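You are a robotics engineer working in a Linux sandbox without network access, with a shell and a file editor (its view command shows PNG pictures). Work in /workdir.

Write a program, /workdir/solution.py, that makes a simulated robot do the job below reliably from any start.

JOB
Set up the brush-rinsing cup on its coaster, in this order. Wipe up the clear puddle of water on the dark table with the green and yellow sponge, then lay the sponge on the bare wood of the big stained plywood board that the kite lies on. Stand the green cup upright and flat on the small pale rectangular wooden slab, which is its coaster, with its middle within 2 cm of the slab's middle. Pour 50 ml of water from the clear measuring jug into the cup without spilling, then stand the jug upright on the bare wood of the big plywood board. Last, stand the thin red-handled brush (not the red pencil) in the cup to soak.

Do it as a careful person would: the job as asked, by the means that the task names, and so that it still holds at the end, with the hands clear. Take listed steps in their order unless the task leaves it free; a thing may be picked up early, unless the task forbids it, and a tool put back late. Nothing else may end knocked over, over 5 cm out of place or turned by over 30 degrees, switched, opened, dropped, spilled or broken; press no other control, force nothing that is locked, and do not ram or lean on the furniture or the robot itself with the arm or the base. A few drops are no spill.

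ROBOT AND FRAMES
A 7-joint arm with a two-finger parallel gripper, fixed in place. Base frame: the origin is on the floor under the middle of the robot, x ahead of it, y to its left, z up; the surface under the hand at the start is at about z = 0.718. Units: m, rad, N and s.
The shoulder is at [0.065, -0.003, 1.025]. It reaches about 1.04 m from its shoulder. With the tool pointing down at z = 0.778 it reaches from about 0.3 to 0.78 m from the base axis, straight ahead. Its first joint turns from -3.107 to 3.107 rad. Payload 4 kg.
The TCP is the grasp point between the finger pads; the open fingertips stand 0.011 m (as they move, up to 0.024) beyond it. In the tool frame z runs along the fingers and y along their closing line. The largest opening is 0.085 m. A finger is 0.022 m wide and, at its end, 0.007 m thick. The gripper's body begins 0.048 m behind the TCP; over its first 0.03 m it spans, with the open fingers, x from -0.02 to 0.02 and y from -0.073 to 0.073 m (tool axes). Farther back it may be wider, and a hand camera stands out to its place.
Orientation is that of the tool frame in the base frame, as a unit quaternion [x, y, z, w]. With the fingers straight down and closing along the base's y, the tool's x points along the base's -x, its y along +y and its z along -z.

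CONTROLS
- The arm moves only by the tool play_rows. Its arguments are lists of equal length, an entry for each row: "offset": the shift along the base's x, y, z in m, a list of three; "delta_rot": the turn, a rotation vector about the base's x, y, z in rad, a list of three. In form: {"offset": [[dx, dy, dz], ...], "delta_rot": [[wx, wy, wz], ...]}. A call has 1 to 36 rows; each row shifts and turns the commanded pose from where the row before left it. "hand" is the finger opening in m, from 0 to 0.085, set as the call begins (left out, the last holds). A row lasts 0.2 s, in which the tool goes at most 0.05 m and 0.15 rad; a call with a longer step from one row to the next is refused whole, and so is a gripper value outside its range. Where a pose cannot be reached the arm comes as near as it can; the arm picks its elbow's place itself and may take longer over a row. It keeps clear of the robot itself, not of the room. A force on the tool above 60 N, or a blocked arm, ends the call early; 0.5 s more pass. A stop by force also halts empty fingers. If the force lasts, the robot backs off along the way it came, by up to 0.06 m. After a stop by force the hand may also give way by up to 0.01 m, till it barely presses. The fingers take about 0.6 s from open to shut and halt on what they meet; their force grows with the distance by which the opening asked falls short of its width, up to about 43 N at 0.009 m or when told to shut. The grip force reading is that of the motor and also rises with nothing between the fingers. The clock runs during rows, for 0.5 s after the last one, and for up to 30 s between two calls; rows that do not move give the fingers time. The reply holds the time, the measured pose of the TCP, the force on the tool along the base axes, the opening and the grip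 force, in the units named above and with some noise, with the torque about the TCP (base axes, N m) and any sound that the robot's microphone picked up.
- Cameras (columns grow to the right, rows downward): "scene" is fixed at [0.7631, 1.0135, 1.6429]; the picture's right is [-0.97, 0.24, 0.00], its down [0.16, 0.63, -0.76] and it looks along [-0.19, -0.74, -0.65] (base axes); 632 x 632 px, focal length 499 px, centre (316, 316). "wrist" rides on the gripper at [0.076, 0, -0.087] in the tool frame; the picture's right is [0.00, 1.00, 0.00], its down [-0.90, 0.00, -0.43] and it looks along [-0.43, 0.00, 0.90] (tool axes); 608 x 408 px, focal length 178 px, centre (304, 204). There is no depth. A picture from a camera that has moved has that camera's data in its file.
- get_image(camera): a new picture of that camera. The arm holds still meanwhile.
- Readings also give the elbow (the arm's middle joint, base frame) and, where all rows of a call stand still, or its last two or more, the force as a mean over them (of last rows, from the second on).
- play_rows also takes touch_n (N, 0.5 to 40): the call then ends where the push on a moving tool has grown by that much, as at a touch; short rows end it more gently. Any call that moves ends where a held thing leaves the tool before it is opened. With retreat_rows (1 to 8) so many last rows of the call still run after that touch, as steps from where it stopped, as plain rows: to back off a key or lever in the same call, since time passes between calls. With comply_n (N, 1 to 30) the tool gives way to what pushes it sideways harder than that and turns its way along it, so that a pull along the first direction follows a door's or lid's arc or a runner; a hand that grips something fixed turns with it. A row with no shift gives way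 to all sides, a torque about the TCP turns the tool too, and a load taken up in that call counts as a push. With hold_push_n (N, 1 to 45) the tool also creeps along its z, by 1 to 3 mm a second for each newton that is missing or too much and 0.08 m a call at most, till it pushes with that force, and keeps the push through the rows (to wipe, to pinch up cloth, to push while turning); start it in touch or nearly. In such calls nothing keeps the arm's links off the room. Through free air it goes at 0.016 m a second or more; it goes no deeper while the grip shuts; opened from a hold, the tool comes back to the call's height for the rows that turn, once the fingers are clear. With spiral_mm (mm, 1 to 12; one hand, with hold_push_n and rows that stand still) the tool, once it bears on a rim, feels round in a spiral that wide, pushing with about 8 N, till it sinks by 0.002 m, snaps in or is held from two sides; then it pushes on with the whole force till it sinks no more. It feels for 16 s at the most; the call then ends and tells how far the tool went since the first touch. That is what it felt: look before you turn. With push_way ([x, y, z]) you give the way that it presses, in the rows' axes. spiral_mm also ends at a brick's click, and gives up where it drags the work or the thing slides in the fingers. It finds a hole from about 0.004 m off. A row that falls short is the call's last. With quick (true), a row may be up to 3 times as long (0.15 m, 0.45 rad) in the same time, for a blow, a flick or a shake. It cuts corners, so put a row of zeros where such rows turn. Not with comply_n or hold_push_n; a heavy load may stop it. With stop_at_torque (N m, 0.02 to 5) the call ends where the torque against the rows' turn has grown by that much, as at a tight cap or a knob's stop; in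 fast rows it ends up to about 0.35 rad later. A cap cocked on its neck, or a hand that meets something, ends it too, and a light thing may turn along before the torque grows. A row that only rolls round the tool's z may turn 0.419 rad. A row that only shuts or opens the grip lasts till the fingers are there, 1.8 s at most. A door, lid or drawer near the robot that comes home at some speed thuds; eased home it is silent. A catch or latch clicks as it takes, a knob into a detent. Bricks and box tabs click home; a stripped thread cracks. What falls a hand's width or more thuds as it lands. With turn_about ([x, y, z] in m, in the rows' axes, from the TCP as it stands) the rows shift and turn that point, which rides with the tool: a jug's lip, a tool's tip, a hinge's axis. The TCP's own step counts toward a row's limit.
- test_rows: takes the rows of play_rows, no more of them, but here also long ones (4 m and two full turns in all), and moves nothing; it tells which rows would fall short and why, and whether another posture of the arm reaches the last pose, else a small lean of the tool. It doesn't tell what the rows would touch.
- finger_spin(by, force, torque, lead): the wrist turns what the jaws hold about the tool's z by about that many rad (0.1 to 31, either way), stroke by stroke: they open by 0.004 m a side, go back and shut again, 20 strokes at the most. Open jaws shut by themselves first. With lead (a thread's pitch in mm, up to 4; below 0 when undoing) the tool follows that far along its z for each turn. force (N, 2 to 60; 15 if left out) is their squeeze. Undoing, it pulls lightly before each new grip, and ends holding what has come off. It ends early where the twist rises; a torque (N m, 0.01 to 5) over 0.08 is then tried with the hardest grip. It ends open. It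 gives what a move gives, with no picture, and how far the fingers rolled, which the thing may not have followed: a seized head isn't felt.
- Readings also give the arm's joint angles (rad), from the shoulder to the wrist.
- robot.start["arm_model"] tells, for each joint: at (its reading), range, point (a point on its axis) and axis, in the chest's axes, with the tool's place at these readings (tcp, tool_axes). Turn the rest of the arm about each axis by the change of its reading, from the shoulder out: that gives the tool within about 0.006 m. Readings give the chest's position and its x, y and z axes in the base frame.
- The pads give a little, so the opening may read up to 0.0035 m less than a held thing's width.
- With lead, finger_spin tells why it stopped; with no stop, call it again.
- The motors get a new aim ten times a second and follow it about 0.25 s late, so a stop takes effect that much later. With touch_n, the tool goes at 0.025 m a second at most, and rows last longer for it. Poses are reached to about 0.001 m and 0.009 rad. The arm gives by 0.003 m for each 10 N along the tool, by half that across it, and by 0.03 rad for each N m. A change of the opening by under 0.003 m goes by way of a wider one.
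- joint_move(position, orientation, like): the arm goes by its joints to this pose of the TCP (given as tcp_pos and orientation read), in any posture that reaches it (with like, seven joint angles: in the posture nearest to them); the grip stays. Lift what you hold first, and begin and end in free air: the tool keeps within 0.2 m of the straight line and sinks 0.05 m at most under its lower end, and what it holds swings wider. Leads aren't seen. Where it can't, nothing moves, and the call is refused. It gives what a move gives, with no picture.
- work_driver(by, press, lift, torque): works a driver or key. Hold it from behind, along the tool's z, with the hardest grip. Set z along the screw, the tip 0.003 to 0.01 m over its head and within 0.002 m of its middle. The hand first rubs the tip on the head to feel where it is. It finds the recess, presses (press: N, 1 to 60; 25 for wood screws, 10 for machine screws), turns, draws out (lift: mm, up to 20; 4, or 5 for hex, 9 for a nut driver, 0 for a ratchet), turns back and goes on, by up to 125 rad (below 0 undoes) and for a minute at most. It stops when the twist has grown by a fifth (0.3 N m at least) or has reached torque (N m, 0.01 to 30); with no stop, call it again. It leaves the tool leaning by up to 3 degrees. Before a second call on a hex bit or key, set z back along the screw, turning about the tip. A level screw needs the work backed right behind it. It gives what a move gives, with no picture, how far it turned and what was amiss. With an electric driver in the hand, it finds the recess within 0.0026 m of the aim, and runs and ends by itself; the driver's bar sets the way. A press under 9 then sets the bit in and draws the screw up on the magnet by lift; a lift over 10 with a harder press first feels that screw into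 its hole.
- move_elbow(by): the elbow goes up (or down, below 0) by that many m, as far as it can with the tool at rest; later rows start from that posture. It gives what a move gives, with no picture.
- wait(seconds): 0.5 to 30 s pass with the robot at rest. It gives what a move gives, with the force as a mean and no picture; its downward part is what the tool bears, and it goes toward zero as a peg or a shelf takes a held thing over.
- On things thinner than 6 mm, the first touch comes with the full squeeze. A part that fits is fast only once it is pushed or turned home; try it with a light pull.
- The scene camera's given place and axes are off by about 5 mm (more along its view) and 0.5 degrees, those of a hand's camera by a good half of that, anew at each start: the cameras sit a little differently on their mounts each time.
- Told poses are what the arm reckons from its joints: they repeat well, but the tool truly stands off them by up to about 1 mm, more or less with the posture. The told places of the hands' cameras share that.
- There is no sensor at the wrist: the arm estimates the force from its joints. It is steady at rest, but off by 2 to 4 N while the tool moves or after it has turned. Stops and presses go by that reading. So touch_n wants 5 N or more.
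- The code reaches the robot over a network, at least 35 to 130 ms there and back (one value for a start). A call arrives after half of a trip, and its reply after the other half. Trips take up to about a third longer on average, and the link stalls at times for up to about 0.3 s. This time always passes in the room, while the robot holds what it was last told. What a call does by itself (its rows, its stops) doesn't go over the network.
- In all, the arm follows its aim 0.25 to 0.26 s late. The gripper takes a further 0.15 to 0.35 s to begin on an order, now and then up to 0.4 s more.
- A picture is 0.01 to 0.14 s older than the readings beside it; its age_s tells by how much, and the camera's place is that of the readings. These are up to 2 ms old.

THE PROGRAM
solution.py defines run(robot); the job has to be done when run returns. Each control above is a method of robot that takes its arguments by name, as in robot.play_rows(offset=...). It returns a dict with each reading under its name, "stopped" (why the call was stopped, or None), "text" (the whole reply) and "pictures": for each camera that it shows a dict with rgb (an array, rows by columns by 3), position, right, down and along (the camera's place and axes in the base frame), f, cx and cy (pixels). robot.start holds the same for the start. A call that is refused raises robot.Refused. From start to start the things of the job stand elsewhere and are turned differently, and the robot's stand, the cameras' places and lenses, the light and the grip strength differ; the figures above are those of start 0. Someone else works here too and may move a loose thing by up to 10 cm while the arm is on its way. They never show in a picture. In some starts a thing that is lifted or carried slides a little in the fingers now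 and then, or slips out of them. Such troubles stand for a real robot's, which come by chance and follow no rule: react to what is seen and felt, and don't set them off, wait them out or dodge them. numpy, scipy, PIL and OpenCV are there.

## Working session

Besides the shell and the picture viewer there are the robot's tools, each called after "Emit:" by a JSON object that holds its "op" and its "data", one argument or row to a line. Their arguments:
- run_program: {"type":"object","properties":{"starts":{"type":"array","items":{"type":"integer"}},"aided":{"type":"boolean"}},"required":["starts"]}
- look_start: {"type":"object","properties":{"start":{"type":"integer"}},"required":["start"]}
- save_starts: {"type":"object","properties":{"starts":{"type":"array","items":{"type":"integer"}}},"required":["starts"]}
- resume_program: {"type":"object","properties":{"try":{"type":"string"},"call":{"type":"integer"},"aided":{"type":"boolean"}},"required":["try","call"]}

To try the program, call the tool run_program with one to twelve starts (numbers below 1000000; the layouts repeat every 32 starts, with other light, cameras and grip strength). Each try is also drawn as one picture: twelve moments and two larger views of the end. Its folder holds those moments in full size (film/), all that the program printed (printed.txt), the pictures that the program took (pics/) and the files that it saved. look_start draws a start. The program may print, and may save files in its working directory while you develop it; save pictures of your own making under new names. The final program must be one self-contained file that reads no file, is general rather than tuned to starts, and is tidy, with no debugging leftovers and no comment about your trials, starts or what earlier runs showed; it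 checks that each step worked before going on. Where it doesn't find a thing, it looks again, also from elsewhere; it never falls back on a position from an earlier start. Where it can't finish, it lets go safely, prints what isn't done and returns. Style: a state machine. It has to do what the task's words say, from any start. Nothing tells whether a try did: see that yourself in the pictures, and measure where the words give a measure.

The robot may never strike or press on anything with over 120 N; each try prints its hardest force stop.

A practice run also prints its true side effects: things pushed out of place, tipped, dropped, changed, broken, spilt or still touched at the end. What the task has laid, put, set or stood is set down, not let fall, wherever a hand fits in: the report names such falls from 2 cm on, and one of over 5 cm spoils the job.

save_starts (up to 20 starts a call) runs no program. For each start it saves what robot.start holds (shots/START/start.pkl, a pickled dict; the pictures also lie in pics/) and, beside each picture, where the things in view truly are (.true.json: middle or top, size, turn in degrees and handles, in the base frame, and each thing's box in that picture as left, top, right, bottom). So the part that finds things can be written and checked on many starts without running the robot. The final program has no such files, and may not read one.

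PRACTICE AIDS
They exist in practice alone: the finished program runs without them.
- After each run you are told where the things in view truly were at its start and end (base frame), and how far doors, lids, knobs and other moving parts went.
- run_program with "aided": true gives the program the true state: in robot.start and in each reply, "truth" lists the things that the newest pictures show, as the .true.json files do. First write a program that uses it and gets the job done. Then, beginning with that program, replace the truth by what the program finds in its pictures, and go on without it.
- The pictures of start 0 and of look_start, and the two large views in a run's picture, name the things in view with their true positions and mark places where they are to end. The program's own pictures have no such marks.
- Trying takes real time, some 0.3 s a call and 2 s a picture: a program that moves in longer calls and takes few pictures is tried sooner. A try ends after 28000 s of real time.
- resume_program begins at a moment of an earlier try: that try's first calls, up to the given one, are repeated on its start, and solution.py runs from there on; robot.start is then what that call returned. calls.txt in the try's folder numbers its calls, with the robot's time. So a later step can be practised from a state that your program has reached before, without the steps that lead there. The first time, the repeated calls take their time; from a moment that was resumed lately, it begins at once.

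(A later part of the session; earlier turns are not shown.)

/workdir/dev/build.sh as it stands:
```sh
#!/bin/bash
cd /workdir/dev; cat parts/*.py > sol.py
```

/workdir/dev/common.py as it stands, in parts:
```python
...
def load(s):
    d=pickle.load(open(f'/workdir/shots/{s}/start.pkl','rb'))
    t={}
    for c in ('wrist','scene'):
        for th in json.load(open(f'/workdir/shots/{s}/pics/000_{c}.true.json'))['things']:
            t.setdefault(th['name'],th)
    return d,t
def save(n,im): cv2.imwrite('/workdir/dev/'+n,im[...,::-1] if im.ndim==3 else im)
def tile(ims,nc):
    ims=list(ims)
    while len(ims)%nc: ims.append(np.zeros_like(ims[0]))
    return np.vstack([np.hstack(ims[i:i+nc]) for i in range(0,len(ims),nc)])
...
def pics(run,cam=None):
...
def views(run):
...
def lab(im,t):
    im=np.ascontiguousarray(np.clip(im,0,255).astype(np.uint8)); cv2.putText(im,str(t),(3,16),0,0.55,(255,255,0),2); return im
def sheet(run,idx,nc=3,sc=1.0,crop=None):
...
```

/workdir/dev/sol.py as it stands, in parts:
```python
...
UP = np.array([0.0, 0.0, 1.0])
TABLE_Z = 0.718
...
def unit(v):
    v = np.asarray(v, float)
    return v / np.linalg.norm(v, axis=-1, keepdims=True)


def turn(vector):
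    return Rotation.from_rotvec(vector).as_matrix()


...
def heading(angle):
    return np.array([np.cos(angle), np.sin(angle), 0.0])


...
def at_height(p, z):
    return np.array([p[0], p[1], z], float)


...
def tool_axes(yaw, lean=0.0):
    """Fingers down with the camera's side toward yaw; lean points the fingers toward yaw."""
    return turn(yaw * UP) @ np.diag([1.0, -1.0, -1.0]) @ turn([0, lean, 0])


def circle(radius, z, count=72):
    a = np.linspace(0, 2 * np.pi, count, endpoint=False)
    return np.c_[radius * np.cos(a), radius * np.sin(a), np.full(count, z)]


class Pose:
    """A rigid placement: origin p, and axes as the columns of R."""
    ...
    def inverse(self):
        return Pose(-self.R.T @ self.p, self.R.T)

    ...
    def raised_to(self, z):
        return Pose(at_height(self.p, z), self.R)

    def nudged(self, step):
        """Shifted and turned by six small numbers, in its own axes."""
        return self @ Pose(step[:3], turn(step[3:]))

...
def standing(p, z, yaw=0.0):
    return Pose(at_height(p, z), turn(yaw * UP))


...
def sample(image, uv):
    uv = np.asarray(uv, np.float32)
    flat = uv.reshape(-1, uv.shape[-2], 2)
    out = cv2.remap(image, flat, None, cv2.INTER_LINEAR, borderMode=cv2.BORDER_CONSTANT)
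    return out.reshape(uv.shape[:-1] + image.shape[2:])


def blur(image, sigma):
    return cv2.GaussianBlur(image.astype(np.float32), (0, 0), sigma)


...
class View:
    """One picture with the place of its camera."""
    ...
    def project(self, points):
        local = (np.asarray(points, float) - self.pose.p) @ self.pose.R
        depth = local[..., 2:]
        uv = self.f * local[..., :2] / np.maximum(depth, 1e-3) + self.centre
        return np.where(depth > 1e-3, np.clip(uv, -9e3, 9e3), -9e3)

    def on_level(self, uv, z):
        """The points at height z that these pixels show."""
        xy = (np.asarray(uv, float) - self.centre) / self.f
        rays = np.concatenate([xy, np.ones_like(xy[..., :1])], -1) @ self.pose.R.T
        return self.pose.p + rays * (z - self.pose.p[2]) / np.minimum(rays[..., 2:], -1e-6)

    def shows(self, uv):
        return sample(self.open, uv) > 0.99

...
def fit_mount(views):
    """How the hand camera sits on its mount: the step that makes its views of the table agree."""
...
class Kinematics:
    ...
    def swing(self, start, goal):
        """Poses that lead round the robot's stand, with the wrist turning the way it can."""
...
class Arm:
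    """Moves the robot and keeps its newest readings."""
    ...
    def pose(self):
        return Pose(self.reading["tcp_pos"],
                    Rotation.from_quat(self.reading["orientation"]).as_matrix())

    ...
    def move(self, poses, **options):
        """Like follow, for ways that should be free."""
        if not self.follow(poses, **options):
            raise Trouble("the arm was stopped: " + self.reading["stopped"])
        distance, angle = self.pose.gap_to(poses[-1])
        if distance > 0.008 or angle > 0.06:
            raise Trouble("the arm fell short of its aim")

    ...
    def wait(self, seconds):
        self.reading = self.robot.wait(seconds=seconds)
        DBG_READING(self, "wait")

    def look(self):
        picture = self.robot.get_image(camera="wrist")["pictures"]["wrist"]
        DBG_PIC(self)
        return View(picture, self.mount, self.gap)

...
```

View /workdir/dev/a.png

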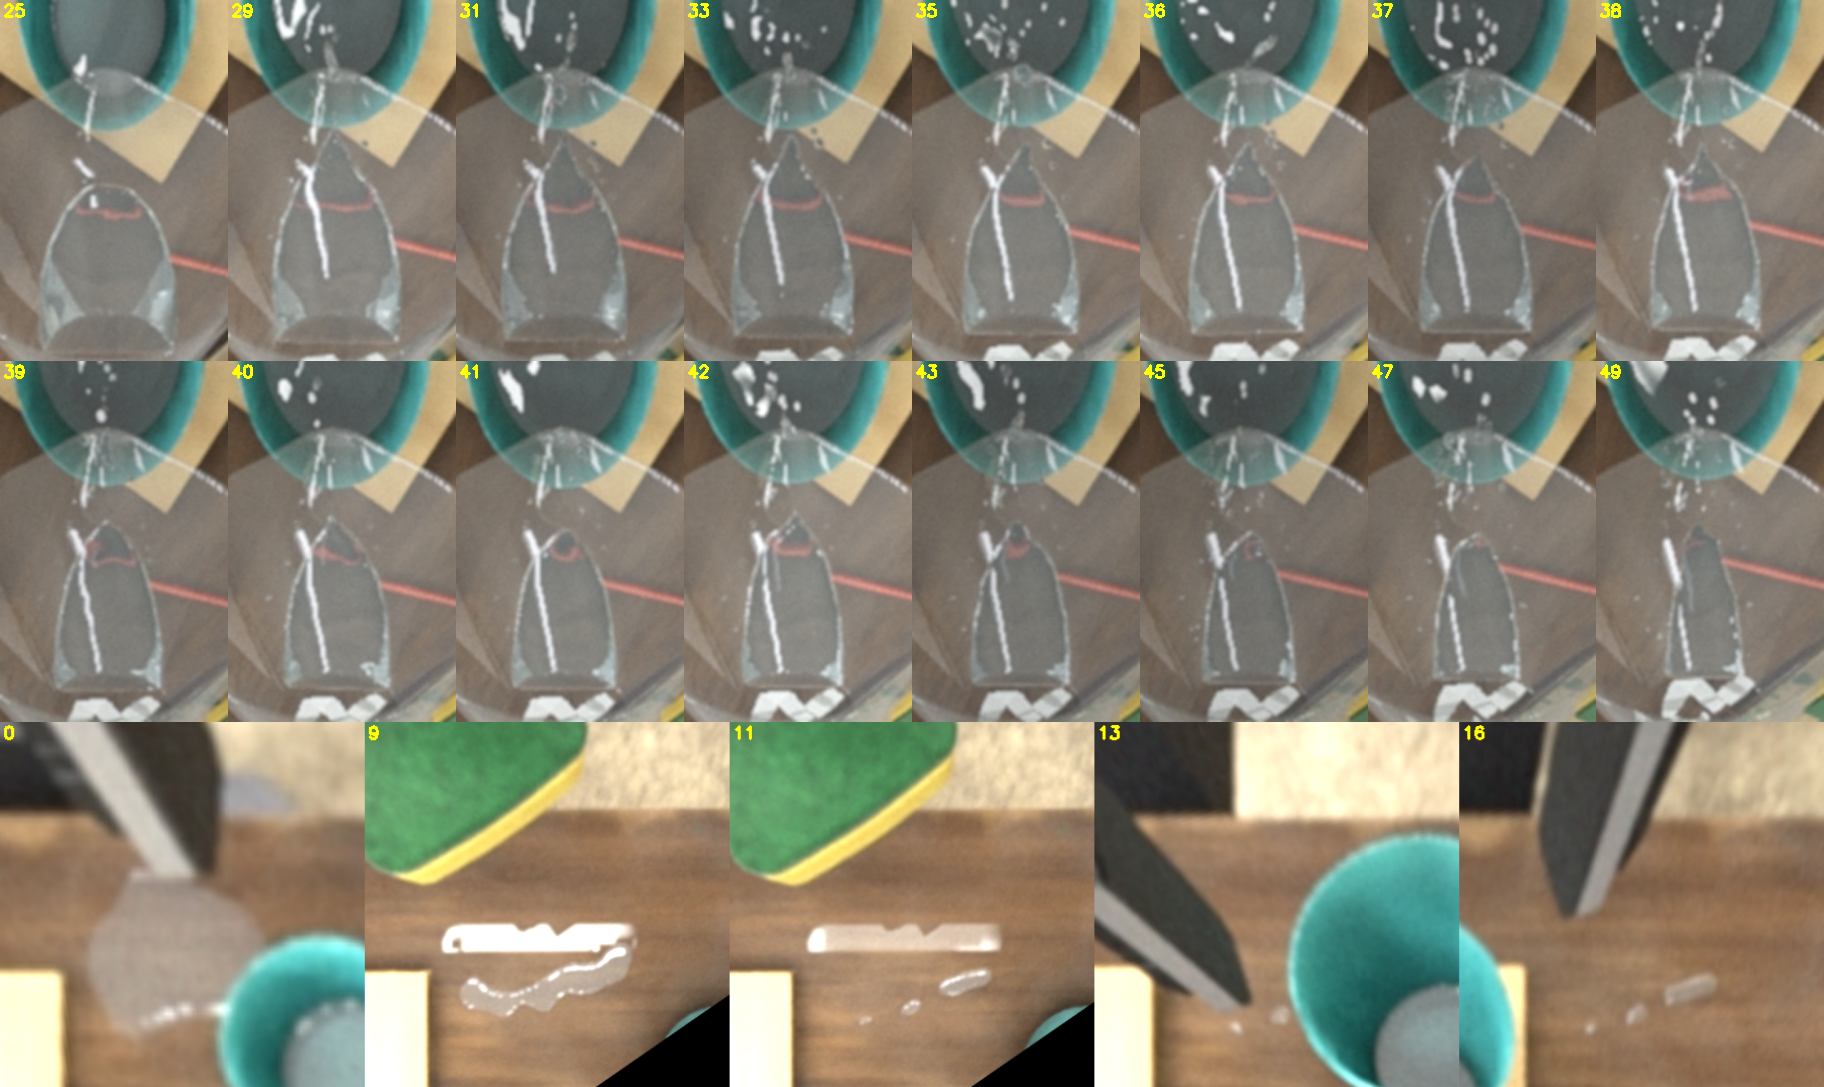

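```bash
cd /workdir/dev && cat > parts/22_edges.py <<'E'

def paleness(rgb):
    """Rises where clear plastic or water veils the brown wood, whatever the light."""
    return np.log((rgb[..., 2] + 8) / (rgb[..., 0] + 8))


def tealness(rgb):
    return (rgb[..., 1] + rgb[..., 2]) / 2 - rgb[..., 0]


def brightness(rgb):
    return np.log(rgb.mean(-1) + 20)


def ring_outline(view, points):
    """A closed curve in the picture: its pixels and outward normals."""
    uv = view.project(points)
    tangent = unit(np.roll(uv, -1, 0) - np.roll(uv, 1, 0) + 1e-9)
    normal = np.c_[tangent[:, 1], -tangent[:, 0]]
    return uv, normal * np.sign(np.sum(normal * (uv - uv.mean(0))))


def hull_outline(view, points):
    """The silhouette of a convex body in the picture: its pixels and outward normals."""
    uv = view.project(points)
    normal = circle(1, 0, 90)[:, :2]
    return uv[np.argmax(normal @ uv.T, 1)], normal


class Edge:
    """What an outline looks like in a picture: a fall from inside to outside, or a bright line."""

    STEP = 0.25

    def __init__(self, view, layer, contrast, line=False):
        self.view, self.layer, self.contrast, self.line = view, layer, contrast, line

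    def response(self, uv, normal, reach):
        """Offsets along the normals, and how strong the edge is there (1 is just enough)."""
        offsets = np.arange(-reach - 5, reach + 5.01, self.STEP)
        spots = uv[:, None] + offsets[:, None] * normal[:, None]
        along = (normal[:, ::-1] * [1, -1])[:, None]
        profile = np.mean([sample(self.layer, spots + k * along) for k in (-1.2, 0, 1.2)], 0)
        order = 2 if self.line else 1
        sigma = (1.0 if self.line else 0.8) / self.STEP
        strength = -ndimage.gaussian_filter1d(profile - profile.mean(1, keepdims=True), sigma,
                                              axis=1, order=order) / self.STEP ** order
        strength *= ndimage.minimum_filter1d(self.view.shows(spots), 13, axis=1)
        inner = np.abs(offsets) <= reach
        return offsets[inner], strength[:, inner] / self.contrast

    def find(self, uv, normal, reach):
        """Where the edge runs near the outline, and which of those places count."""
        offsets, strength = self.response(uv, normal, reach)
        best = np.argmax(strength * (1 - 0.4 * (offsets / reach) ** 2), 1)
        best, rows = np.clip(best, 1, len(offsets) - 2), np.arange(len(uv))
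        left, peak, right = (strength[rows, best + k] for k in (-1, 0, 1))
        fine = np.clip((right - left) / np.maximum(2 * (2 * peak - left - right), 1e-6), -2, 2)
        return uv + (offsets[best] + fine * self.STEP)[:, None] * normal, peak > 1


def fit_outlines(edges, outlines, guess, spread, reaches=(8, 5, 3, 2)):
    """Tunes a model until its outlines lie on their edges.

    outlines(values) gives pixels, normals and perhaps a mask of usable points for each edge.
    Returns the values and, for each edge, the share of its points that agree.
    """
    guess, spread = np.array(guess, float), np.array(spread, float)
    values = guess
    for reach in reaches:
        targets = []
        for edge, (uv, normal, *usable) in zip(edges, outlines(values)):
            found, counts = edge.find(uv, normal, reach)
            targets.append((found, normal, counts & usable[0] if usable else counts))

        def offsets(v):
            return [np.sum((outline[0] - found) * normal, 1) * counts
                    for outline, (found, normal, counts) in zip(outlines(v), targets)]

        def misfit(step):
            return np.concatenate(offsets(guess + step * spread) + [0.3 * step])

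        step = optimize.least_squares(misfit, (values - guess) / spread, loss="cauchy",
                                      f_scale=0.2 * reach, max_nfev=20).x
        values = guess + step * spread
    return values, [np.mean((np.abs(e) < 1.0) & t[2]) for e, t in zip(offsets(values), targets)]

E
./build.sh; cat >> common.py <<'E'
def overlay(v,outs,size=440,pad=12,t=''):
    uv=np.vstack([o[0] for o in outs]); lo=np.maximum(uv.min(0)-pad,0); hi=np.minimum(uv.max(0)+pad,v.rgb.shape[1::-1]); s=size/(hi-lo).max()
    im=cv2.warpAffine(v.rgb,np.array([[s,0,-s*lo[0]],[0,s,-s*lo[1]]]),(size,size),flags=cv2.INTER_CUBIC); im=lab(im*1.25,t)
    for o,c in zip(outs,[(255,0,0),(255,255,0),(255,0,255),(0,0,255)]*3):
        for p in (o[0] if len(o)<3 else o[0][o[2]]): cv2.circle(im,tuple(np.round((p-lo)*s*16).astype(int).tolist()),14,c,-1,cv2.LINE_AA,4)
    return im
E
cat > g2.py <<'E'
from common import *
from sol import *
P=pics(4,'wrist'); m=np.load('m4.npy'); V=[View(p,m,0.085) for p in P]
np.set_printoptions(precision=4,suppress=True)
# cup body
idx=[7,10,11,12,13,14,15,16,17,18]
def body(x): return np.vstack([circle(x[2],x[4],180),circle(x[3],0.002,180)])+[x[0],x[1],TABLE_Z]
x,s=fit_outlines([Edge(V[i],tealness(V[i].rgb),5) for i in idx],lambda x:[hull_outline(V[i],body(x)) for i in idx],[.32,.35,.038,.031,.085],[.01]*5)
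print('cup',x,np.round(s,2)); cx=x
idx=[14,15,16,17]
f=lambda x:circle(x[2],x[3])+[x[0],x[1],TABLE_Z]
r,s=fit_outlines([Edge(V[i],brightness(V[i].rgb),0.02,True) for i in idx],lambda x:[ring_outline(V[i],f(x)) for i in idx],[*cx[:2],.037,.085],[.01]*4,(3,2,2)); print('rim ridge',r,np.round(s,2))
def vis(v,pts):
    top=v.on_level(v.project(pts),TABLE_Z+0.085); return np.hypot(*(top[:,:2]-cx[:2]).T)<0.033
idx=[6,7,10,11,14,15,16,17]
w,s=fit_outlines([Edge(V[i],tealness(V[i].rgb),3) for i in idx],lambda x:[(*ring_outline(V[i],f(x)),vis(V[i],f(x))) for i in idx],[*cx[:2],.031,.025],[.01]*4); print('water',w,np.round(s,2))
for i in idx:
    print(i,fit_outlines([Edge(V[i],tealness(V[i].rgb),3)],lambda x:[(*ring_outline(V[i],f([*w[:3],x[0]])),vis(V[i],f([*w[:3],x[0]])))],[.025],[.01])[0],end=' ')
ims=[overlay(V[i],[hull_outline(V[i],body(cx)),(*ring_outline(V[i],f(w)),vis(V[i],f(w)))]) for i in (14,15,17,18)]
a=np.linspace(-np.pi,np.pi,180,endpoint=False)
def rim(x):
    b=np.interp(np.abs(a),np.radians([0,4,8,12,16,22,28,36,44,54]),[*x[5:14],0]); r=x[3]+b
    return standing(x[:2],TABLE_Z,x[2])(np.c_[r*np.cos(a),r*np.sin(a),x[4]+x[14]*b])
idx=[6,7,8,9,10,11]
x,s=fit_outlines([Edge(V[i],brightness(V[i].rgb),0.008,True) for i in idx],lambda x:[ring_outline(V[i],rim(x)) for i in idx],[.3804,.508,np.radians(85),.059,.145,.011,.0105,.009,.007,.005,.003,.002,.001,0,0],[.01,.01,.1]+[.003]*11+[.3],(4,3,2,2))
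print('\njug',x,np.degrees(x[2]),np.round(s,2)); jx=x
idx=[7,8,9,10,12,13,14,15,16,17,18]
def base(x): return circle(x[0],x[1])+[*jx[:2],TABLE_Z]
def near(v,p): return (p[:,:2]-jx[:2])@unit(v.pose.p[:2]-jx[:2])>0.02
b,s=fit_outlines([Edge(V[i],paleness(V[i].rgb),0.02) for i in idx],lambda x:[(*ring_outline(V[i],base(x)),near(V[i],base(x))) for i in idx],[.051,.002],[.01]*2,(4,3,2)); print('base',b,np.round(s,2))
idx=[6,7,8,9,10,11,12,13,14,15,16,17,18]
jw,s=fit_outlines([Edge(V[i],paleness(V[i].rgb),0.015) for i in idx],lambda x:[(*ring_outline(V[i],base(x)),(base(x)[:,:2]-jx[:2])@unit(V[i].pose.p[:2]-jx[:2])<(0 if i!=6 else 1)) for i in idx],[.05,.02],[.01]*2,(4,3,2)); print('jugwater',jw,np.round(s,2))
ims+=[overlay(V[i],[ring_outline(V[i],rim(jx)[::3]),ring_outline(V[i],base(b)[::2]),ring_outline(V[i],base(jw)[::2])]) for i in (6,9,13,17)]
V5=views(5)
for v in (V[2],V[3],V[6],V5[0]): ims.append(cv2.resize(np.repeat(np.clip((blur(paleness(v.rgb),0.7)+0.75)*300,0,255).astype(np.uint8)[:300,154:454,None],3,2),(440,440)))
save('a.png',tile(ims,4))
E
python3 g2.py
```

```text
cup [0.3202 0.3506 0.0393 0.032  0.0847] [0.87 0.93 1.   0.56 0.67 1.   1.   1.   1.   0.83]
rim ridge [0.3201 0.3504 0.0382 0.0849] [1. 1. 1. 1.]
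water [0.3202 0.3506 0.031  0.025 ] [0. 0. 0. 0. 0. 0. 0. 0.]
6 [0.025] 7 [0.025] 10 [0.025] 11 [0.025] 14 [0.025] 15 [0.025] 16 [0.025] 17 [0.025] 
jug [0.3801 0.5074 1.4936 0.0588 0.1446 0.0113 0.0109 0.009  0.0069 0.0048
 0.0023 0.0009 0.0004 0.0001 0.0398] 85.57561540439416 [0.9  0.87 0.83 0.91 0.87 0.92]
base [0.052  0.0054] [0.38 0.38 0.32 0.38 0.35 0.38 0.31 0.32 0.26 0.38 0.32]
jugwater [0.0498 0.0253] [0.97 0.5  0.46 0.46 0.5  0.5  0.44 0.49 0.44 0.42 0.39 0.44 0.44]
```

View /workdir/dev/a.png

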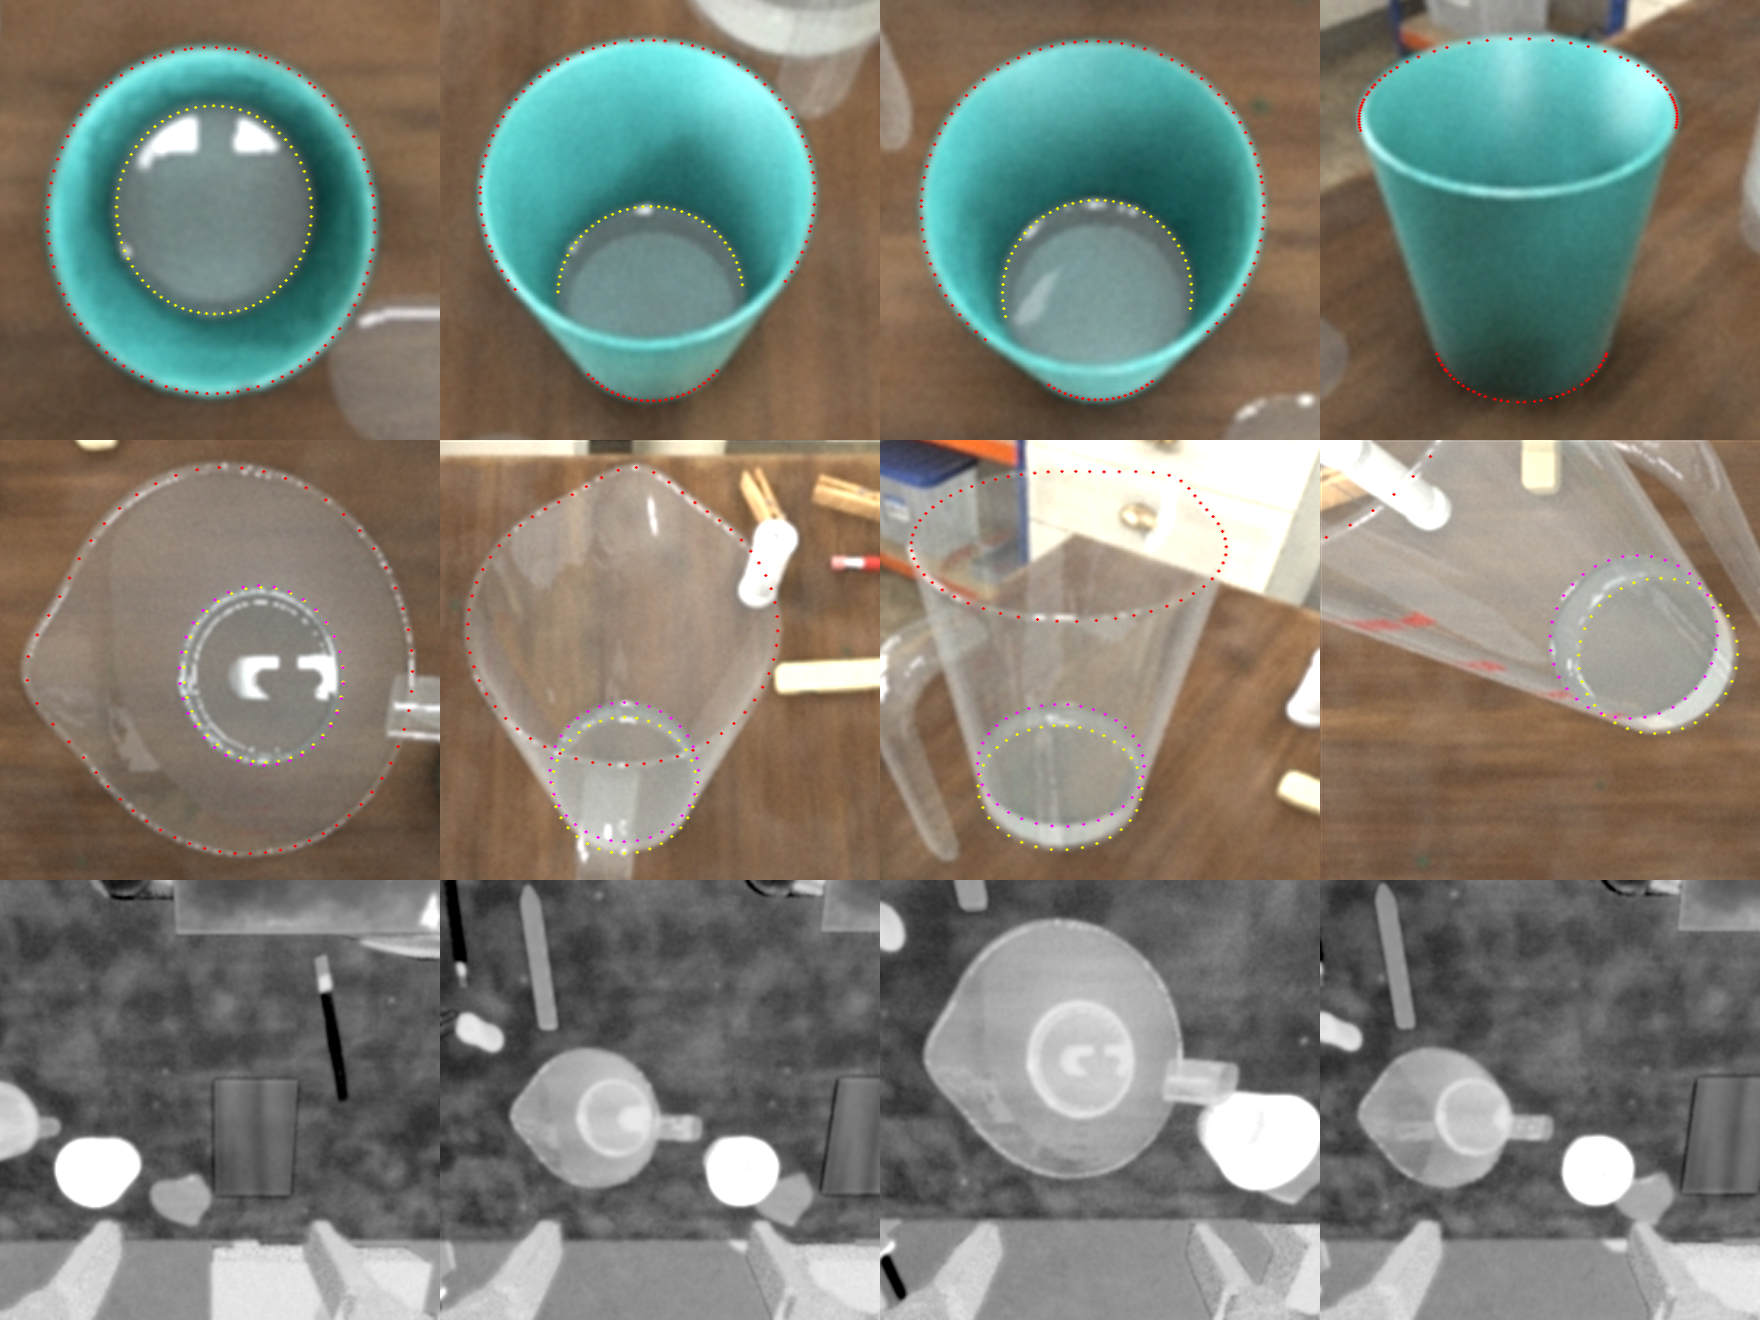

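```bash
cd /workdir/dev && sed -i 's/Edge(V\[i\],tealness(V\[i\].rgb),3)/Edge(V[i],-paleness(V[i].rgb),0.03)/g' g2.py && python3 g2.py | head -4; sed -i 's/Edge(V\[i\],-paleness(V\[i\].rgb),0.03)/Edge(V[i],-tealness(V[i].rgb),2)/g' g2.py && python3 g2.py | head -4 | tail -2; grep -n "" ../runs/005_start1/calls.txt | sed -n 48,72p | cut -d: -f2 | tr '\n' ';'
cat > exp2.py <<'E'
def truth(r): return {x['name']:x for x in r['truth']}
def run(robot):
    a=Arm(robot); K=a.kinematics
    a.mount=np.array([2.95,-0.38,0.92,-2.45,-2.69,-2.01])/1000
    cup=np.array([0.35,0.15,0.77])
    G=Pose([-0.094,0,0.122],tool_axes(0,0.75))
    LIP=np.array([0.0705,0,0.145])
    def pour(d,th):
        R=turn(d*UP)@turn([0,th,0]); h=np.interp(np.degrees(th),[0,20,40,55,70,90],[0.16,0.155,0.085,0.045,0.018,0.012])
        lip=at_height(cup,0.812+h)-0.012*heading(d)
        return Pose(lip-R@LIP,R)@G
    d=np.radians(120)
    a.move([a.pose.raised_to(pour(0,0).p[2])],speed=0.08)
    a.move(K.swing(a.pose,pour(d,0)),speed=0.1,spin=0.4)
    def gauge():
        for lat,fw in ((0.125,0.08),(-0.125,0.08)):
            side=standing(cup+lat*heading(d+np.pi/2)+fw*heading(d),0.745,d)@G
            a.move([side.raised_to(0.95)],speed=0.1); a.move([side],speed=0.1); a.wait(1); a.look(); a.move([side.raised_to(0.95)],speed=0.1)
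    gauge()
    for top in (67,69,71,73,75,78,81,90):
        print('tilt',top)
        a.move([pour(d,t) for t in np.radians(np.arange(0,61,5))],speed=0.1,spin=0.3)
        a.move([pour(d,t) for t in np.radians(np.arange(61,top+.1,1))],speed=0.05,spin=0.04)
        a.look(); a.wait(3); a.look(); a.wait(3); a.look()
        a.move([pour(d,t) for t in np.radians(np.arange(top-1,49,-1))],speed=0.1,spin=0.2); a.wait(1); a.look()
        a.move([pour(d,t) for t in np.radians(np.arange(45,-1,-5))],speed=0.1,spin=0.3)
        gauge()
E
cat sol.py exp2.py > ../solution.py
```

```text
cup [0.3202 0.3506 0.0393 0.032  0.0847] [0.87 0.93 1.   0.56 0.67 1.   1.   1.   1.   0.83]
rim ridge [0.3201 0.3504 0.0382 0.0849] [1. 1. 1. 1.]
water [0.3203 0.3506 0.0326 0.0243] [0.36 0.36 0.32 0.24 1.   0.47 0.49 0.56]
6 [0.0241] 7 [0.0245] 10 [0.0241] 11 [0.0245] 14 [0.0253] 15 [0.0242] 16 [0.0242] 17 [0.0244] 
water [0.3202 0.3507 0.0327 0.0236] [0.35 0.35 0.32 0.24 1.   0.47 0.47 0.56]
6 [0.0234] 7 [0.0239] 10 [0.0235] 11 [0.0239] 14 [0.0247] 15 [0.0235] 16 [0.0233] 17 [0.0236] 
48 90.0 s play_rows;49 94.1 s play_rows;50 95.2 s play_rows;51 95.3 s get_image;52 98.8 s play_rows;53 98.9 s get_image;54 100.3 s play_rows;55 100.3 s get_image;56 102.1 s play_rows;57 102.2 s get_image;58 105.7 s wait;59 105.8 s get_image;60 108.3 s play_rows;61 114.4 s play_rows;62 114.4 s get_image;63 121.0 s play_rows;64 121.1 s get_image;65 124.0 s play_rows;66 124.1 s get_image;67 126.7 s wait;68 126.7 s get_image;69 128.9 s play_rows;70 128.9 s get_image;71 131.5 s wait;72 131.6 s get_image;
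```

Emit:
{"op": "resume_program", "data": {
  "try": "005_start1",
  "call": 58,
  "aided": true
}}

```text
start 1: the program ran to its end; ended at 545 s after 185 calls; force stops 0; side effects: spilled 122 ml or g; jug is still touched; something was spilt; picture: runs/006_start1/film.png
truly, at the start (base frame, m): sponge middle [0.413, -0.164, 0.734]; plywood work board top [0.91, -0.08, 0.72], turned -90.0 degrees; rinse cup middle [0.32, 0.35, 0.761], turned -90.0 degrees; dye sample board middle [0.35, 0.15, 0.722], turned -90.0 degrees; measuring jug middle [0.379, 0.492, 0.79], turned -95.0 degrees; glue brush middle [0.489, 0.051, 0.721], turned 16.0 degrees
truly, at the end (base frame, m): sponge middle [0.681, -0.05, 0.736]; plywood work board top [0.91, -0.08, 0.72], turned -90.0 degrees; rinse cup middle [0.498, 0.043, 0.761], turned -95.0 degrees; dye sample board middle [0.35, 0.15, 0.722], turned -90.0 degrees; measuring jug middle [0.43, 0.263, 0.876], turned -60.0 degrees; glue brush middle [0.517, 0.008, 0.721], turned 43.0 degrees; paper scrap middle [0.713, 0.033, 0.721], its own corners [[0.7, 0.037, 0.72], [0.715, 0.02, 0.72], [0.724, 0.026, 0.72], [0.712, 0.047, 0.72]], 100% lying open; paper offcut middle [0.552, -0.12, 0.719], its own corners [[0.532, -0.107, 0.723], [0.535, -0.144, 0.719], [0.567, -0.155, 0.718], [0.568, -0.096, 0.718]], 100% lying open; glue jar middle [0.818, 0.096, 0.766], turned -58.0 degrees; paper offcut middle [0.522, -0.153, 0.719], its own corners [[0.5, -0.123, 0.718], [0.469, -0.146, 0.718], [0.558, -0.186, 0.718], [0.555, -0.153, 0.718]], 100% lying open; paper offcut middle [0.49, -0.187, 0.72], its own corners [[0.468, -0.148, 0.718], [0.478, -0.2, 0.722], [0.507, -0.23, 0.718], [0.499,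 -0.126, 0.718]], 100% lying open
, -0.4, 1.2, 2.5]  
     . 477.2 [0.4667, 0.2008, 0.9498] F [-1.8, 2.2, -2.0] g 0.0218 31.8 q [-0.3, 0.7, -0.6, 1.5, -0.3, 1.3, 2.1]  
     . 479.4 [0.4654, 0.2, 0.8693] F [0.5, 0.0, 3.7] g 0.0218 32.2 q [-0.3, 0.9, -0.6, 1.6, -0.3, 1.1, 2.1]  
     . 480.9 [0.4655, 0.1999, 0.8691] F [0.6, 0.5, 3.5] g 0.0218 31.4 q [-0.3, 0.9, -0.6, 1.6, -0.3, 1.1, 2.1] wait 
   pic 43
     . 483.1 [0.4652, 0.1999, 0.9486] F [-1.1, 1.5, -1.8] g 0.0218 31.2 q [-0.3, 0.7, -0.6, 1.5, -0.4, 1.2, 2.1]  
tilt 90
     . 489.9 [0.4065, 0.0519, 0.9781] F [-2.8, 1.8, 0.2] g 0.0218 32.0 q [-0.1, 0.2, -0.5, 2.0, 0.4, 1.0, 1.4]  
     . 495.7 [0.3954, 0.0715, 0.9767] F [-2.0, 2.6, -0.4] g 0.0218 31.7 q [0.2, 0.2, -0.6, 2.0, 0.7, 1.1, 1.0]  
     . 501.4 [0.3814, 0.0947, 0.9853] F [-2.7, 2.1, 0.8] g 0.0218 31.9 q [0.4, 0.3, -0.6, 2.0, 0.8, 1.3, 0.8]  
     . 507.2 [0.3676, 0.1205, 0.9878] F [-4.7, 1.4, -0.3] g 0.0218 32.0 q [0.6, 0.4, -0.6, 2.0, 0.8, 1.5, 0.5]  
   pic 44
     . 510.8 [0.3677, 0.1203, 0.988] F [-4.3, 1.7, 0.5] g 0.0218 31.7 q [0.6, 0.4, -0.6, 2.0, 0.8, 1.5, 0.5] wait 
   pic 45
     . 514.4 [0.3677, 0.1203, 0.988] F [-3.9, 1.3, 0.1] g 0.0218 32.2 q [0.6, 0.4, -0.6, 2.0, 0.8, 1.5, 0.5] wait 
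   pic 46
     . 519.2 [0.4178, 0.0332, 0.9813] F [-2.4, 2.9, -1.5] g 0.0218 31.6 q [-0.2, 0.2, -0.5, 1.9, 0.3, 1.1, 1.7]  
     . 521.0 [0.4176, 0.0332, 0.9813] F [-2.1, 2.8, -2.0] g 0.0218 32.4 q [-0.2, 0.2, -0.5, 1.9, 0.3, 1.1, 1.7] wait 
   pic 47
     . 525.5 [0.4387, -0.0031, 0.9495] F [-0.7, 2.3, -1.9] g 0.0218 32.1 q [-0.7, 0.7, -0.5, 1.5, -0.2, 1.5, 2.4]  
     . 528.8 [0.2485, 0.0751, 0.9492] F [-1.3, 3.1, -2.3] g 0.0218 31.4 q [-0.8, 0.4, -0.6, 2.2, -0.4, 1.2, 2.5]  
     . 531.0 [0.2493, 0.0742, 0.8695] F [0.5, 0.1, 4.0] g 0.0218 31.8 q [-0.8, 0.6, -0.6, 2.3, -0.3, 0.9, 2.6]  
     . 532.5 [0.2492, 0.0743, 0.8695] F [0.2, -0.2, 3.6] g 0.0218 31.4 q [-0.8, 0.6, -0.6, 2.3, -0.3, 0.9, 2.6] wait 
   pic 48
     . 534.8 [0.2478, 0.0766, 0.948] F [0.3, 1.8, -2.0] g 0.0218 32.0 q [-0.8, 0.4, -0.6, 2.2, -0.4, 1.2, 2.5]  
     . 538.5 [0.4648, 0.2004, 0.9502] F [-1.8, 2.6, -2.3] g 0.0218 32.2 q [-0.3, 0.7, -0.6, 1.5, -0.3, 1.3, 2.1]  
     . 540.7 [0.4659, 0.2004, 0.869] F [1.0, 2.3, 2.1] g 0.0218 31.9 q [-0.3, 0.9, -0.6, 1.6, -0.3, 1.1, 2.1]  
     . 542.3 [0.4659, 0.2005, 0.869] F [0.3, 2.5, 1.7] g 0.0218 31.0 q [-0.3, 0.9, -0.6, 1.6, -0.3, 1.1, 2.1] wait 
   pic 49
     . 544.5 [0.4652, 0.2003, 0.9478] F [0.2, 3.7, -3.3] g 0.0218 31.9 q [-0.3, 0.7, -0.6, 1.5, -0.3, 1.3, 2.1]
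```

```bash
cd /workdir/dev && head -24 ../runs/006_start1/printed.txt | cut -c1-150; python3 -c "
from common import *
sheet(6,[0,1,2,5,6,7,8,12,13,14,18,19],4,0.75)"
```

```text
     . 108.1 [0.3722, 0.4146, 0.948] F [-0.6, 3.0, -1.6] g 0.0218 32.0 q [0.0, 0.5, -0.8, 2.0, -0.8, 0.3, 1.6]  
     . 113.9 [0.4388, -0.0034, 0.9487] F [0.1, 2.1, -3.9] g 0.0218 31.5 q [-0.7, 0.8, -0.6, 1.5, -0.2, 1.5, 2.3]  
     . 117.2 [0.2485, 0.0767, 0.9503] F [-1.0, 2.0, -2.4] g 0.0218 31.5 q [-0.9, 0.4, -0.7, 2.2, -0.3, 1.2, 2.5]  
     . 119.4 [0.2478, 0.0751, 0.8665] F [-0.7, 1.7, -2.5] g 0.0218 32.0 q [-0.8, 0.6, -0.6, 2.3, -0.3, 0.9, 2.5]  
     . 121.0 [0.2481, 0.075, 0.8666] F [0.2, 1.8, -2.9] g 0.0218 31.6 q [-0.8, 0.6, -0.6, 2.3, -0.3, 0.9, 2.5] wait 
   pic 0
     . 123.2 [0.2495, 0.0756, 0.9504] F [-1.1, 2.6, -3.3] g 0.0218 32.4 q [-0.9, 0.4, -0.7, 2.2, -0.3, 1.2, 2.5]  
     . 127.0 [0.4642, 0.2002, 0.9496] F [-1.9, 1.7, -4.8] g 0.0218 32.1 q [-0.3, 0.7, -0.6, 1.5, -0.3, 1.2, 2.0]  
     . 129.1 [0.4653, 0.2003, 0.8669] F [-0.5, 3.0, -3.8] g 0.0218 31.5 q [-0.3, 0.9, -0.6, 1.6, -0.3, 1.1, 2.1]  
     . 130.7 [0.4656, 0.2003, 0.8673] F [-1.2, 3.3, -4.5] g 0.0218 31.9 q [-0.3, 0.9, -0.6, 1.6, -0.3, 1.1, 2.1] wait 
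   pic 1
     . 132.9 [0.4656, 0.2006, 0.9505] F [-1.8, 2.6, -3.4] g 0.0218 31.9 q [-0.3, 0.7, -0.6, 1.5, -0.3, 1.2, 2.0]  
tilt 67
     . 139.7 [0.4072, 0.0517, 0.9786] F [-4.7, 2.4, -1.5] g 0.0218 31.2 q [-0.1, 0.2, -0.6, 2.0, 0.5, 1.1, 1.4]  
     . 144.0 [0.399, 0.0646, 0.9786] F [-3.7, 1.5, 0.1] g 0.0218 31.9 q [0.1, 0.2, -0.6, 2.0, 0.6, 1.1, 1.1]  
   pic 2
     . 147.7 [0.3991, 0.0646, 0.9781] F [-3.9, 1.4, -0.3] g 0.0218 31.7 q [0.1, 0.2, -0.6, 2.0, 0.6, 1.1, 1.1] wait 
   pic 3
     . 151.3 [0.3991, 0.0646, 0.9781] F [-3.8, 1.7, -0.2] g 0.0218 31.7 q [0.1, 0.2, -0.6, 2.0, 0.6, 1.1, 1.1] wait 
   pic 4
     . 154.1 [0.4176, 0.033, 0.9813] F [-3.5, 1.2, 0.5] g 0.0218 31.6 q [-0.3, 0.2, -0.6, 1.9, 0.3, 1.1, 1.7]  
     . 155.7 [0.4176, 0.0331, 0.9818] F [-4.7, 1.3, 0.6] g 0.0218 31.7 q [-0.3, 0.2, -0.6, 1.9, 0.3, 1.1, 1.7] wait 
   pic 5
     . 159.9 [0.4385, -0.003, 0.9486] F [-1.9, 3.2, -1.2] g 0.0218 31.7 q [-0.7, 0.7, -0.6, 1.5, -0.2, 1.5, 2.3]  
```

View /workdir/dev/a.png

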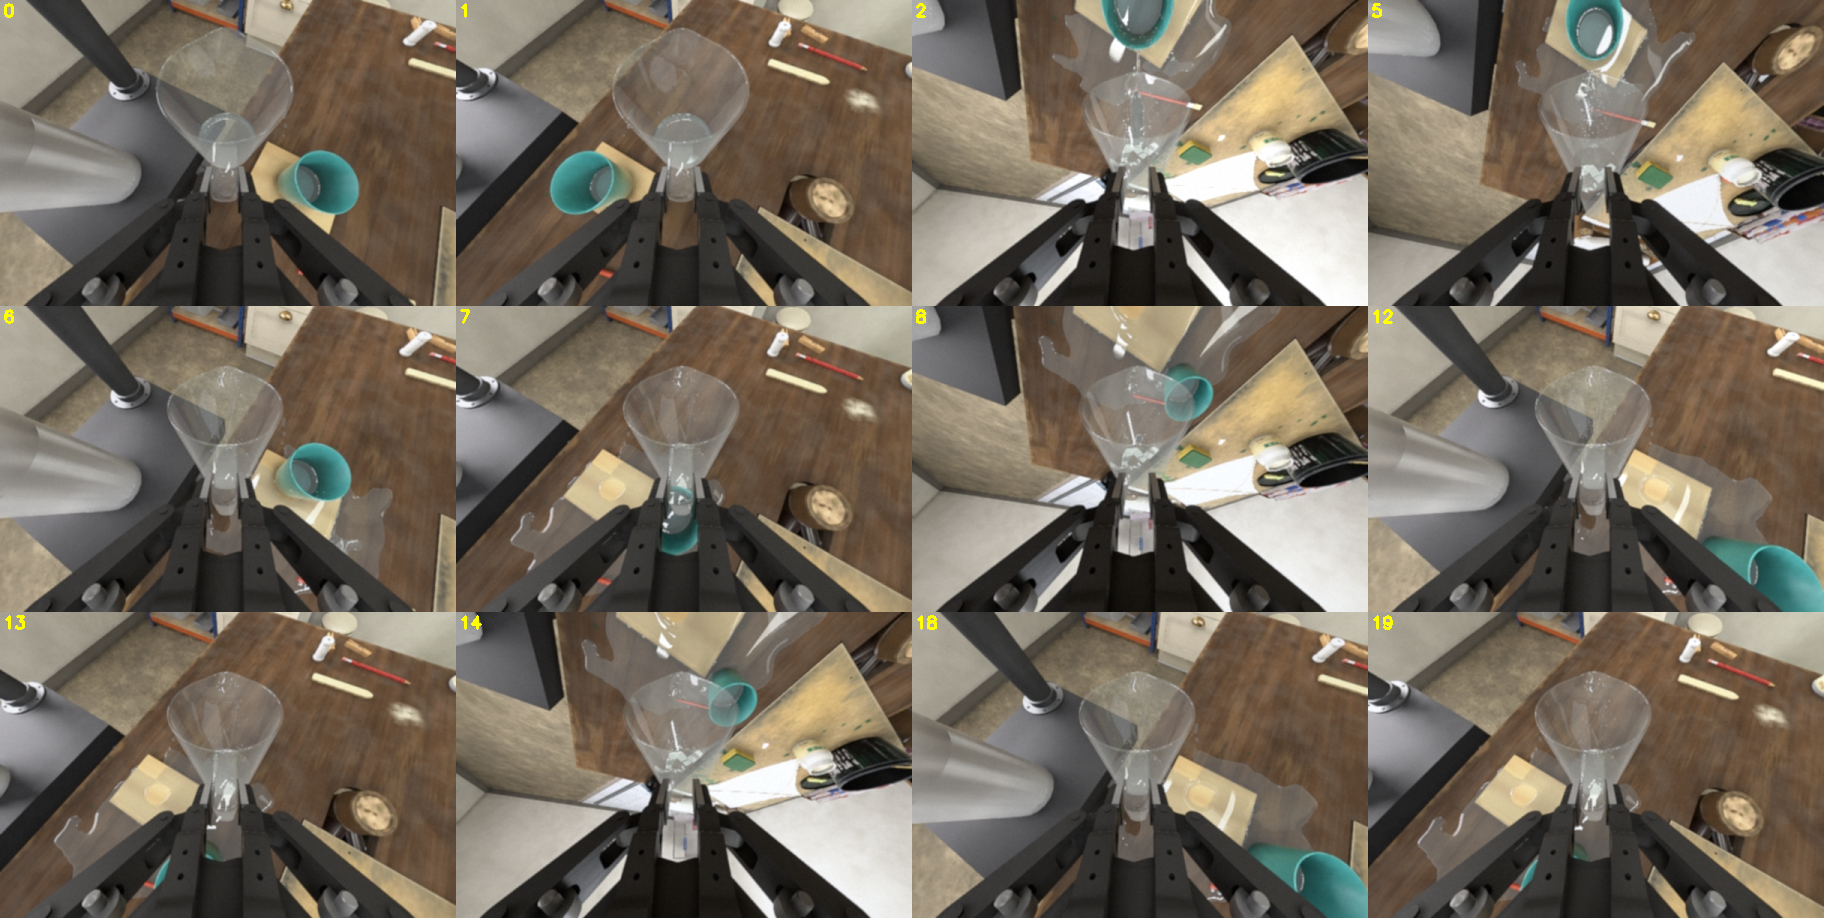

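```bash
cd /workdir/dev && cat > g3.py <<'E'
from common import *
from sol import *
import sys
np.set_printoptions(precision=1,suppress=True)
a=np.linspace(-np.pi,np.pi,120,endpoint=False)
b=np.interp(np.abs(a),np.radians([0,4,8,12,16,22,28,36,44]),[.0113,.0109,.009,.0069,.0048,.0023,.0009,.0004,0]); r=.0588+b
RIM=np.c_[r*np.cos(a),r*np.sin(a),0*a+.1446]
def inhand(v,G):
    e=Edge(v,brightness(v.rgb),0.008,True)
    ax=np.array([[0,1,0],[-.9035,0,-.4286],[-.4286,0,.9035]]).T
    tool=v.told@Pose([0.076,0,-0.087],ax).inverse()
    out=lambda x:[ring_outline(v,(tool.nudged(x)@G.inverse())(RIM))]
    best=None
    for p in np.radians(np.arange(-6,40,4)):
        x,s=fit_outlines([e],out,[0,0,0,0,-p,0],[.01,.002,.01,.03,.2,.03],(12,8,5,3,2))
        if best is None or s[0]>best[0]: best=s[0],x
    return best
if __name__=='__main__':
  G=Pose([-0.094,0,0.122],tool_axes(0,0.75))
  for run,idx in ((5,[19,20,21,22,23,29,49,51]),(6,[0,1,2,5,6,7,12,24,48])):
    V=views(run)
    for i in idx:
        s,x=inhand(V[i],G); print(run,i,round(s,2),x[:3]*1000,np.degrees(x[3:]))
E
python3 g3.py; sed -n 58,76p ../runs/006_start1/calls.txt | tr '\n' ';'
```

```text
5 19 0.88 [-2.5  0.7  2. ] [ 0.7 -0.6 -1.4]
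5 20 0.91 [-2.5  0.5  1.9] [ 0.7 -0.6 -1.3]
5 21 0.92 [-2.6  0.8  2.1] [ 0.9 -0.6 -1.4]
5 22 0.83 [-3.1 -3.   3.3] [-0.5 -0.3  0.1]
5 23 0.89 [-2.7 -0.9  1.8] [ 0.4 -0.9 -0.4]
5 29 0.82 [-2.8 -0.8  1.7] [ 0.5 -0.9 -0.4]
5 49 0.81 [-2.7 -1.3  2.1] [ 0.2 -0.8 -0.5]
5 51 0.79 [-2.7 -1.3  2.1] [ 0.1 -0.6 -0.4]
6 0 0.85 [-1.  -0.9 -1.4] [-0.  -0.8  0.2]
6 1 0.85 [-0.5 -0.9 -2.4] [-0.2 -1.4  0.3]
6 2 0.78 [ 1.6  2.4 -1.5] [  1.6 -19.8  -1. ]
6 5 0.84 [ 1.5  2.8 -0.8] [  1.8 -19.6  -1.2]
6 6 0.96 [ 0.6 -0.5  0.7] [  0.2 -13.8   0.2]
6 7 0.97 [ 0.4 -0.5  0.9] [  0.  -13.7   0. ]
6 12 0.98 [0.6 0.3 0.7] [  0.5 -13.7  -0.2]
6 24 0.98 [0.6 0.4 0.7] [  0.6 -13.3  -0.2]
6 48 0.97 [-2.8 -0.1  6.8] [ -0.3 -10.7   0.1]
58 105.7 s wait;59 108.1 s play_rows;60 113.9 s play_rows;61 117.2 s play_rows;62 119.4 s play_rows;63 121.0 s wait;64 121.0 s get_image;65 123.2 s play_rows;66 127.0 s play_rows;67 129.1 s play_rows;68 130.7 s wait;69 130.7 s get_image;70 132.9 s play_rows;71 139.7 s play_rows;72 144.0 s play_rows;73 144.1 s get_image;74 147.7 s wait;75 147.7 s get_image;76 151.3 s wait;
```

```bash
cd /workdir/dev && grep mount ../runs/005_start1/printed.txt; cat > g4.py <<'E'
from common import *
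from sol import *
V=views(5); P=pics(5,'wrist'); s=View(P[0],gap=0.085)
fit_mount([s]+V[:3]); fit_mount([s]+V[:4]); fit_mount([s]+V[:4]+[V[13],V[16],V[54]])
def level(v,c,z0):
    def body(x): return np.vstack([circle(.0393,.0847,180),circle(.032,0.002,180)])+[x[0],x[1],z0]
    x,s=fit_outlines([Edge(v,tealness(v.rgb),5)],lambda x:[hull_outline(v,body(x))],c,[.01]*2)
    f=lambda h:circle(.0308+.074*h[0],h[0])+[x[0],x[1],z0]
    def vis(pts):
        top=v.on_level(v.project(pts),z0+0.085); return np.hypot(*(top[:,:2]-x).T)<0.033
    w,s2=fit_outlines([Edge(v,-paleness(v.rgb),0.03)],lambda h:[(*ring_outline(v,f(h)),vis(f(h)))],[.04],[.03],(20,8,3,2))
    h=w[0]; vol=np.pi*((.0308+.074*h)**3-(.0308+.074*.003)**3)/(3*.074)*1e6
    return x.round(4),round(h,4),round(vol,1),np.round(s+s2,2)
print(level(V[13],[.32,.35],.718),level(V[16],[.35,.15],.727),level(V[57],[.35,.15],.727),sep='\n')
V=views(6)
for i in (0,1,6): print(level(V[i],[.35,.15],.727))
E
python3 g4.py
```

```text
mount [ 1.22 -0.71  5.54 -2.44  0.3  -5.13] 394 1.4270126123314821
mount [ 1.13 -0.79  5.69 -2.56  0.54 -4.38] 374 1.4355084895630488
mount [ 3.   -2.42  4.33 -6.02 -2.12 -6.  ] 404 1.6792637463286595
mount [ 3.4  -0.75  1.07 -3.36 -2.55 -3.43] 832 1.0489334924816756
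(array([0.3204, 0.3499]), np.float64(0.0245), np.float64(68.5), array([0.79, 0.49]))
(array([0.3501, 0.1501]), np.float64(0.0244), np.float64(68.1), array([0.88, 0.51]))
(array([0.3527, 0.1535]), np.float64(0.0584), np.float64(190.5), array([0.42, 0.49]))
(array([0.3496, 0.1504]), np.float64(0.0245), np.float64(68.5), array([0.64, 0.32]))
(array([0.3499, 0.1506]), np.float64(0.0237), np.float64(65.8), array([0.54, 0.31]))
(array([0.3386, 0.1694]), np.float64(0.0289), np.float64(83.1), array([0.87, 0.38]))
```

```bash
cd /workdir/dev && cat > exp3.py <<'E'
def run(robot):
    a=Arm(robot); K=a.kinematics
    global DBG_READING
    DBG_READING=lambda *a:None
    for p,y,l in (([0.32,0.52,1.05],0,.15),([0.33,0.22,1.06],0,.15),([0.33,-0.12,1.06],0,.15),([0.42,0.2,0.91],-1.5,.2),([0.35,0.12,0.91],0,.2),([0.42,0.2,0.91],1.6,.2),([0.58,0.16,1.0],0,.3)):
        a.move(K.swing(a.pose,Pose(p,tool_axes(y,l))),speed=0.24,spin=0.7); robot.get_image(camera='wrist')
E
cat sol.py exp3.py > ../solution.py
```

```text
(no output)
```

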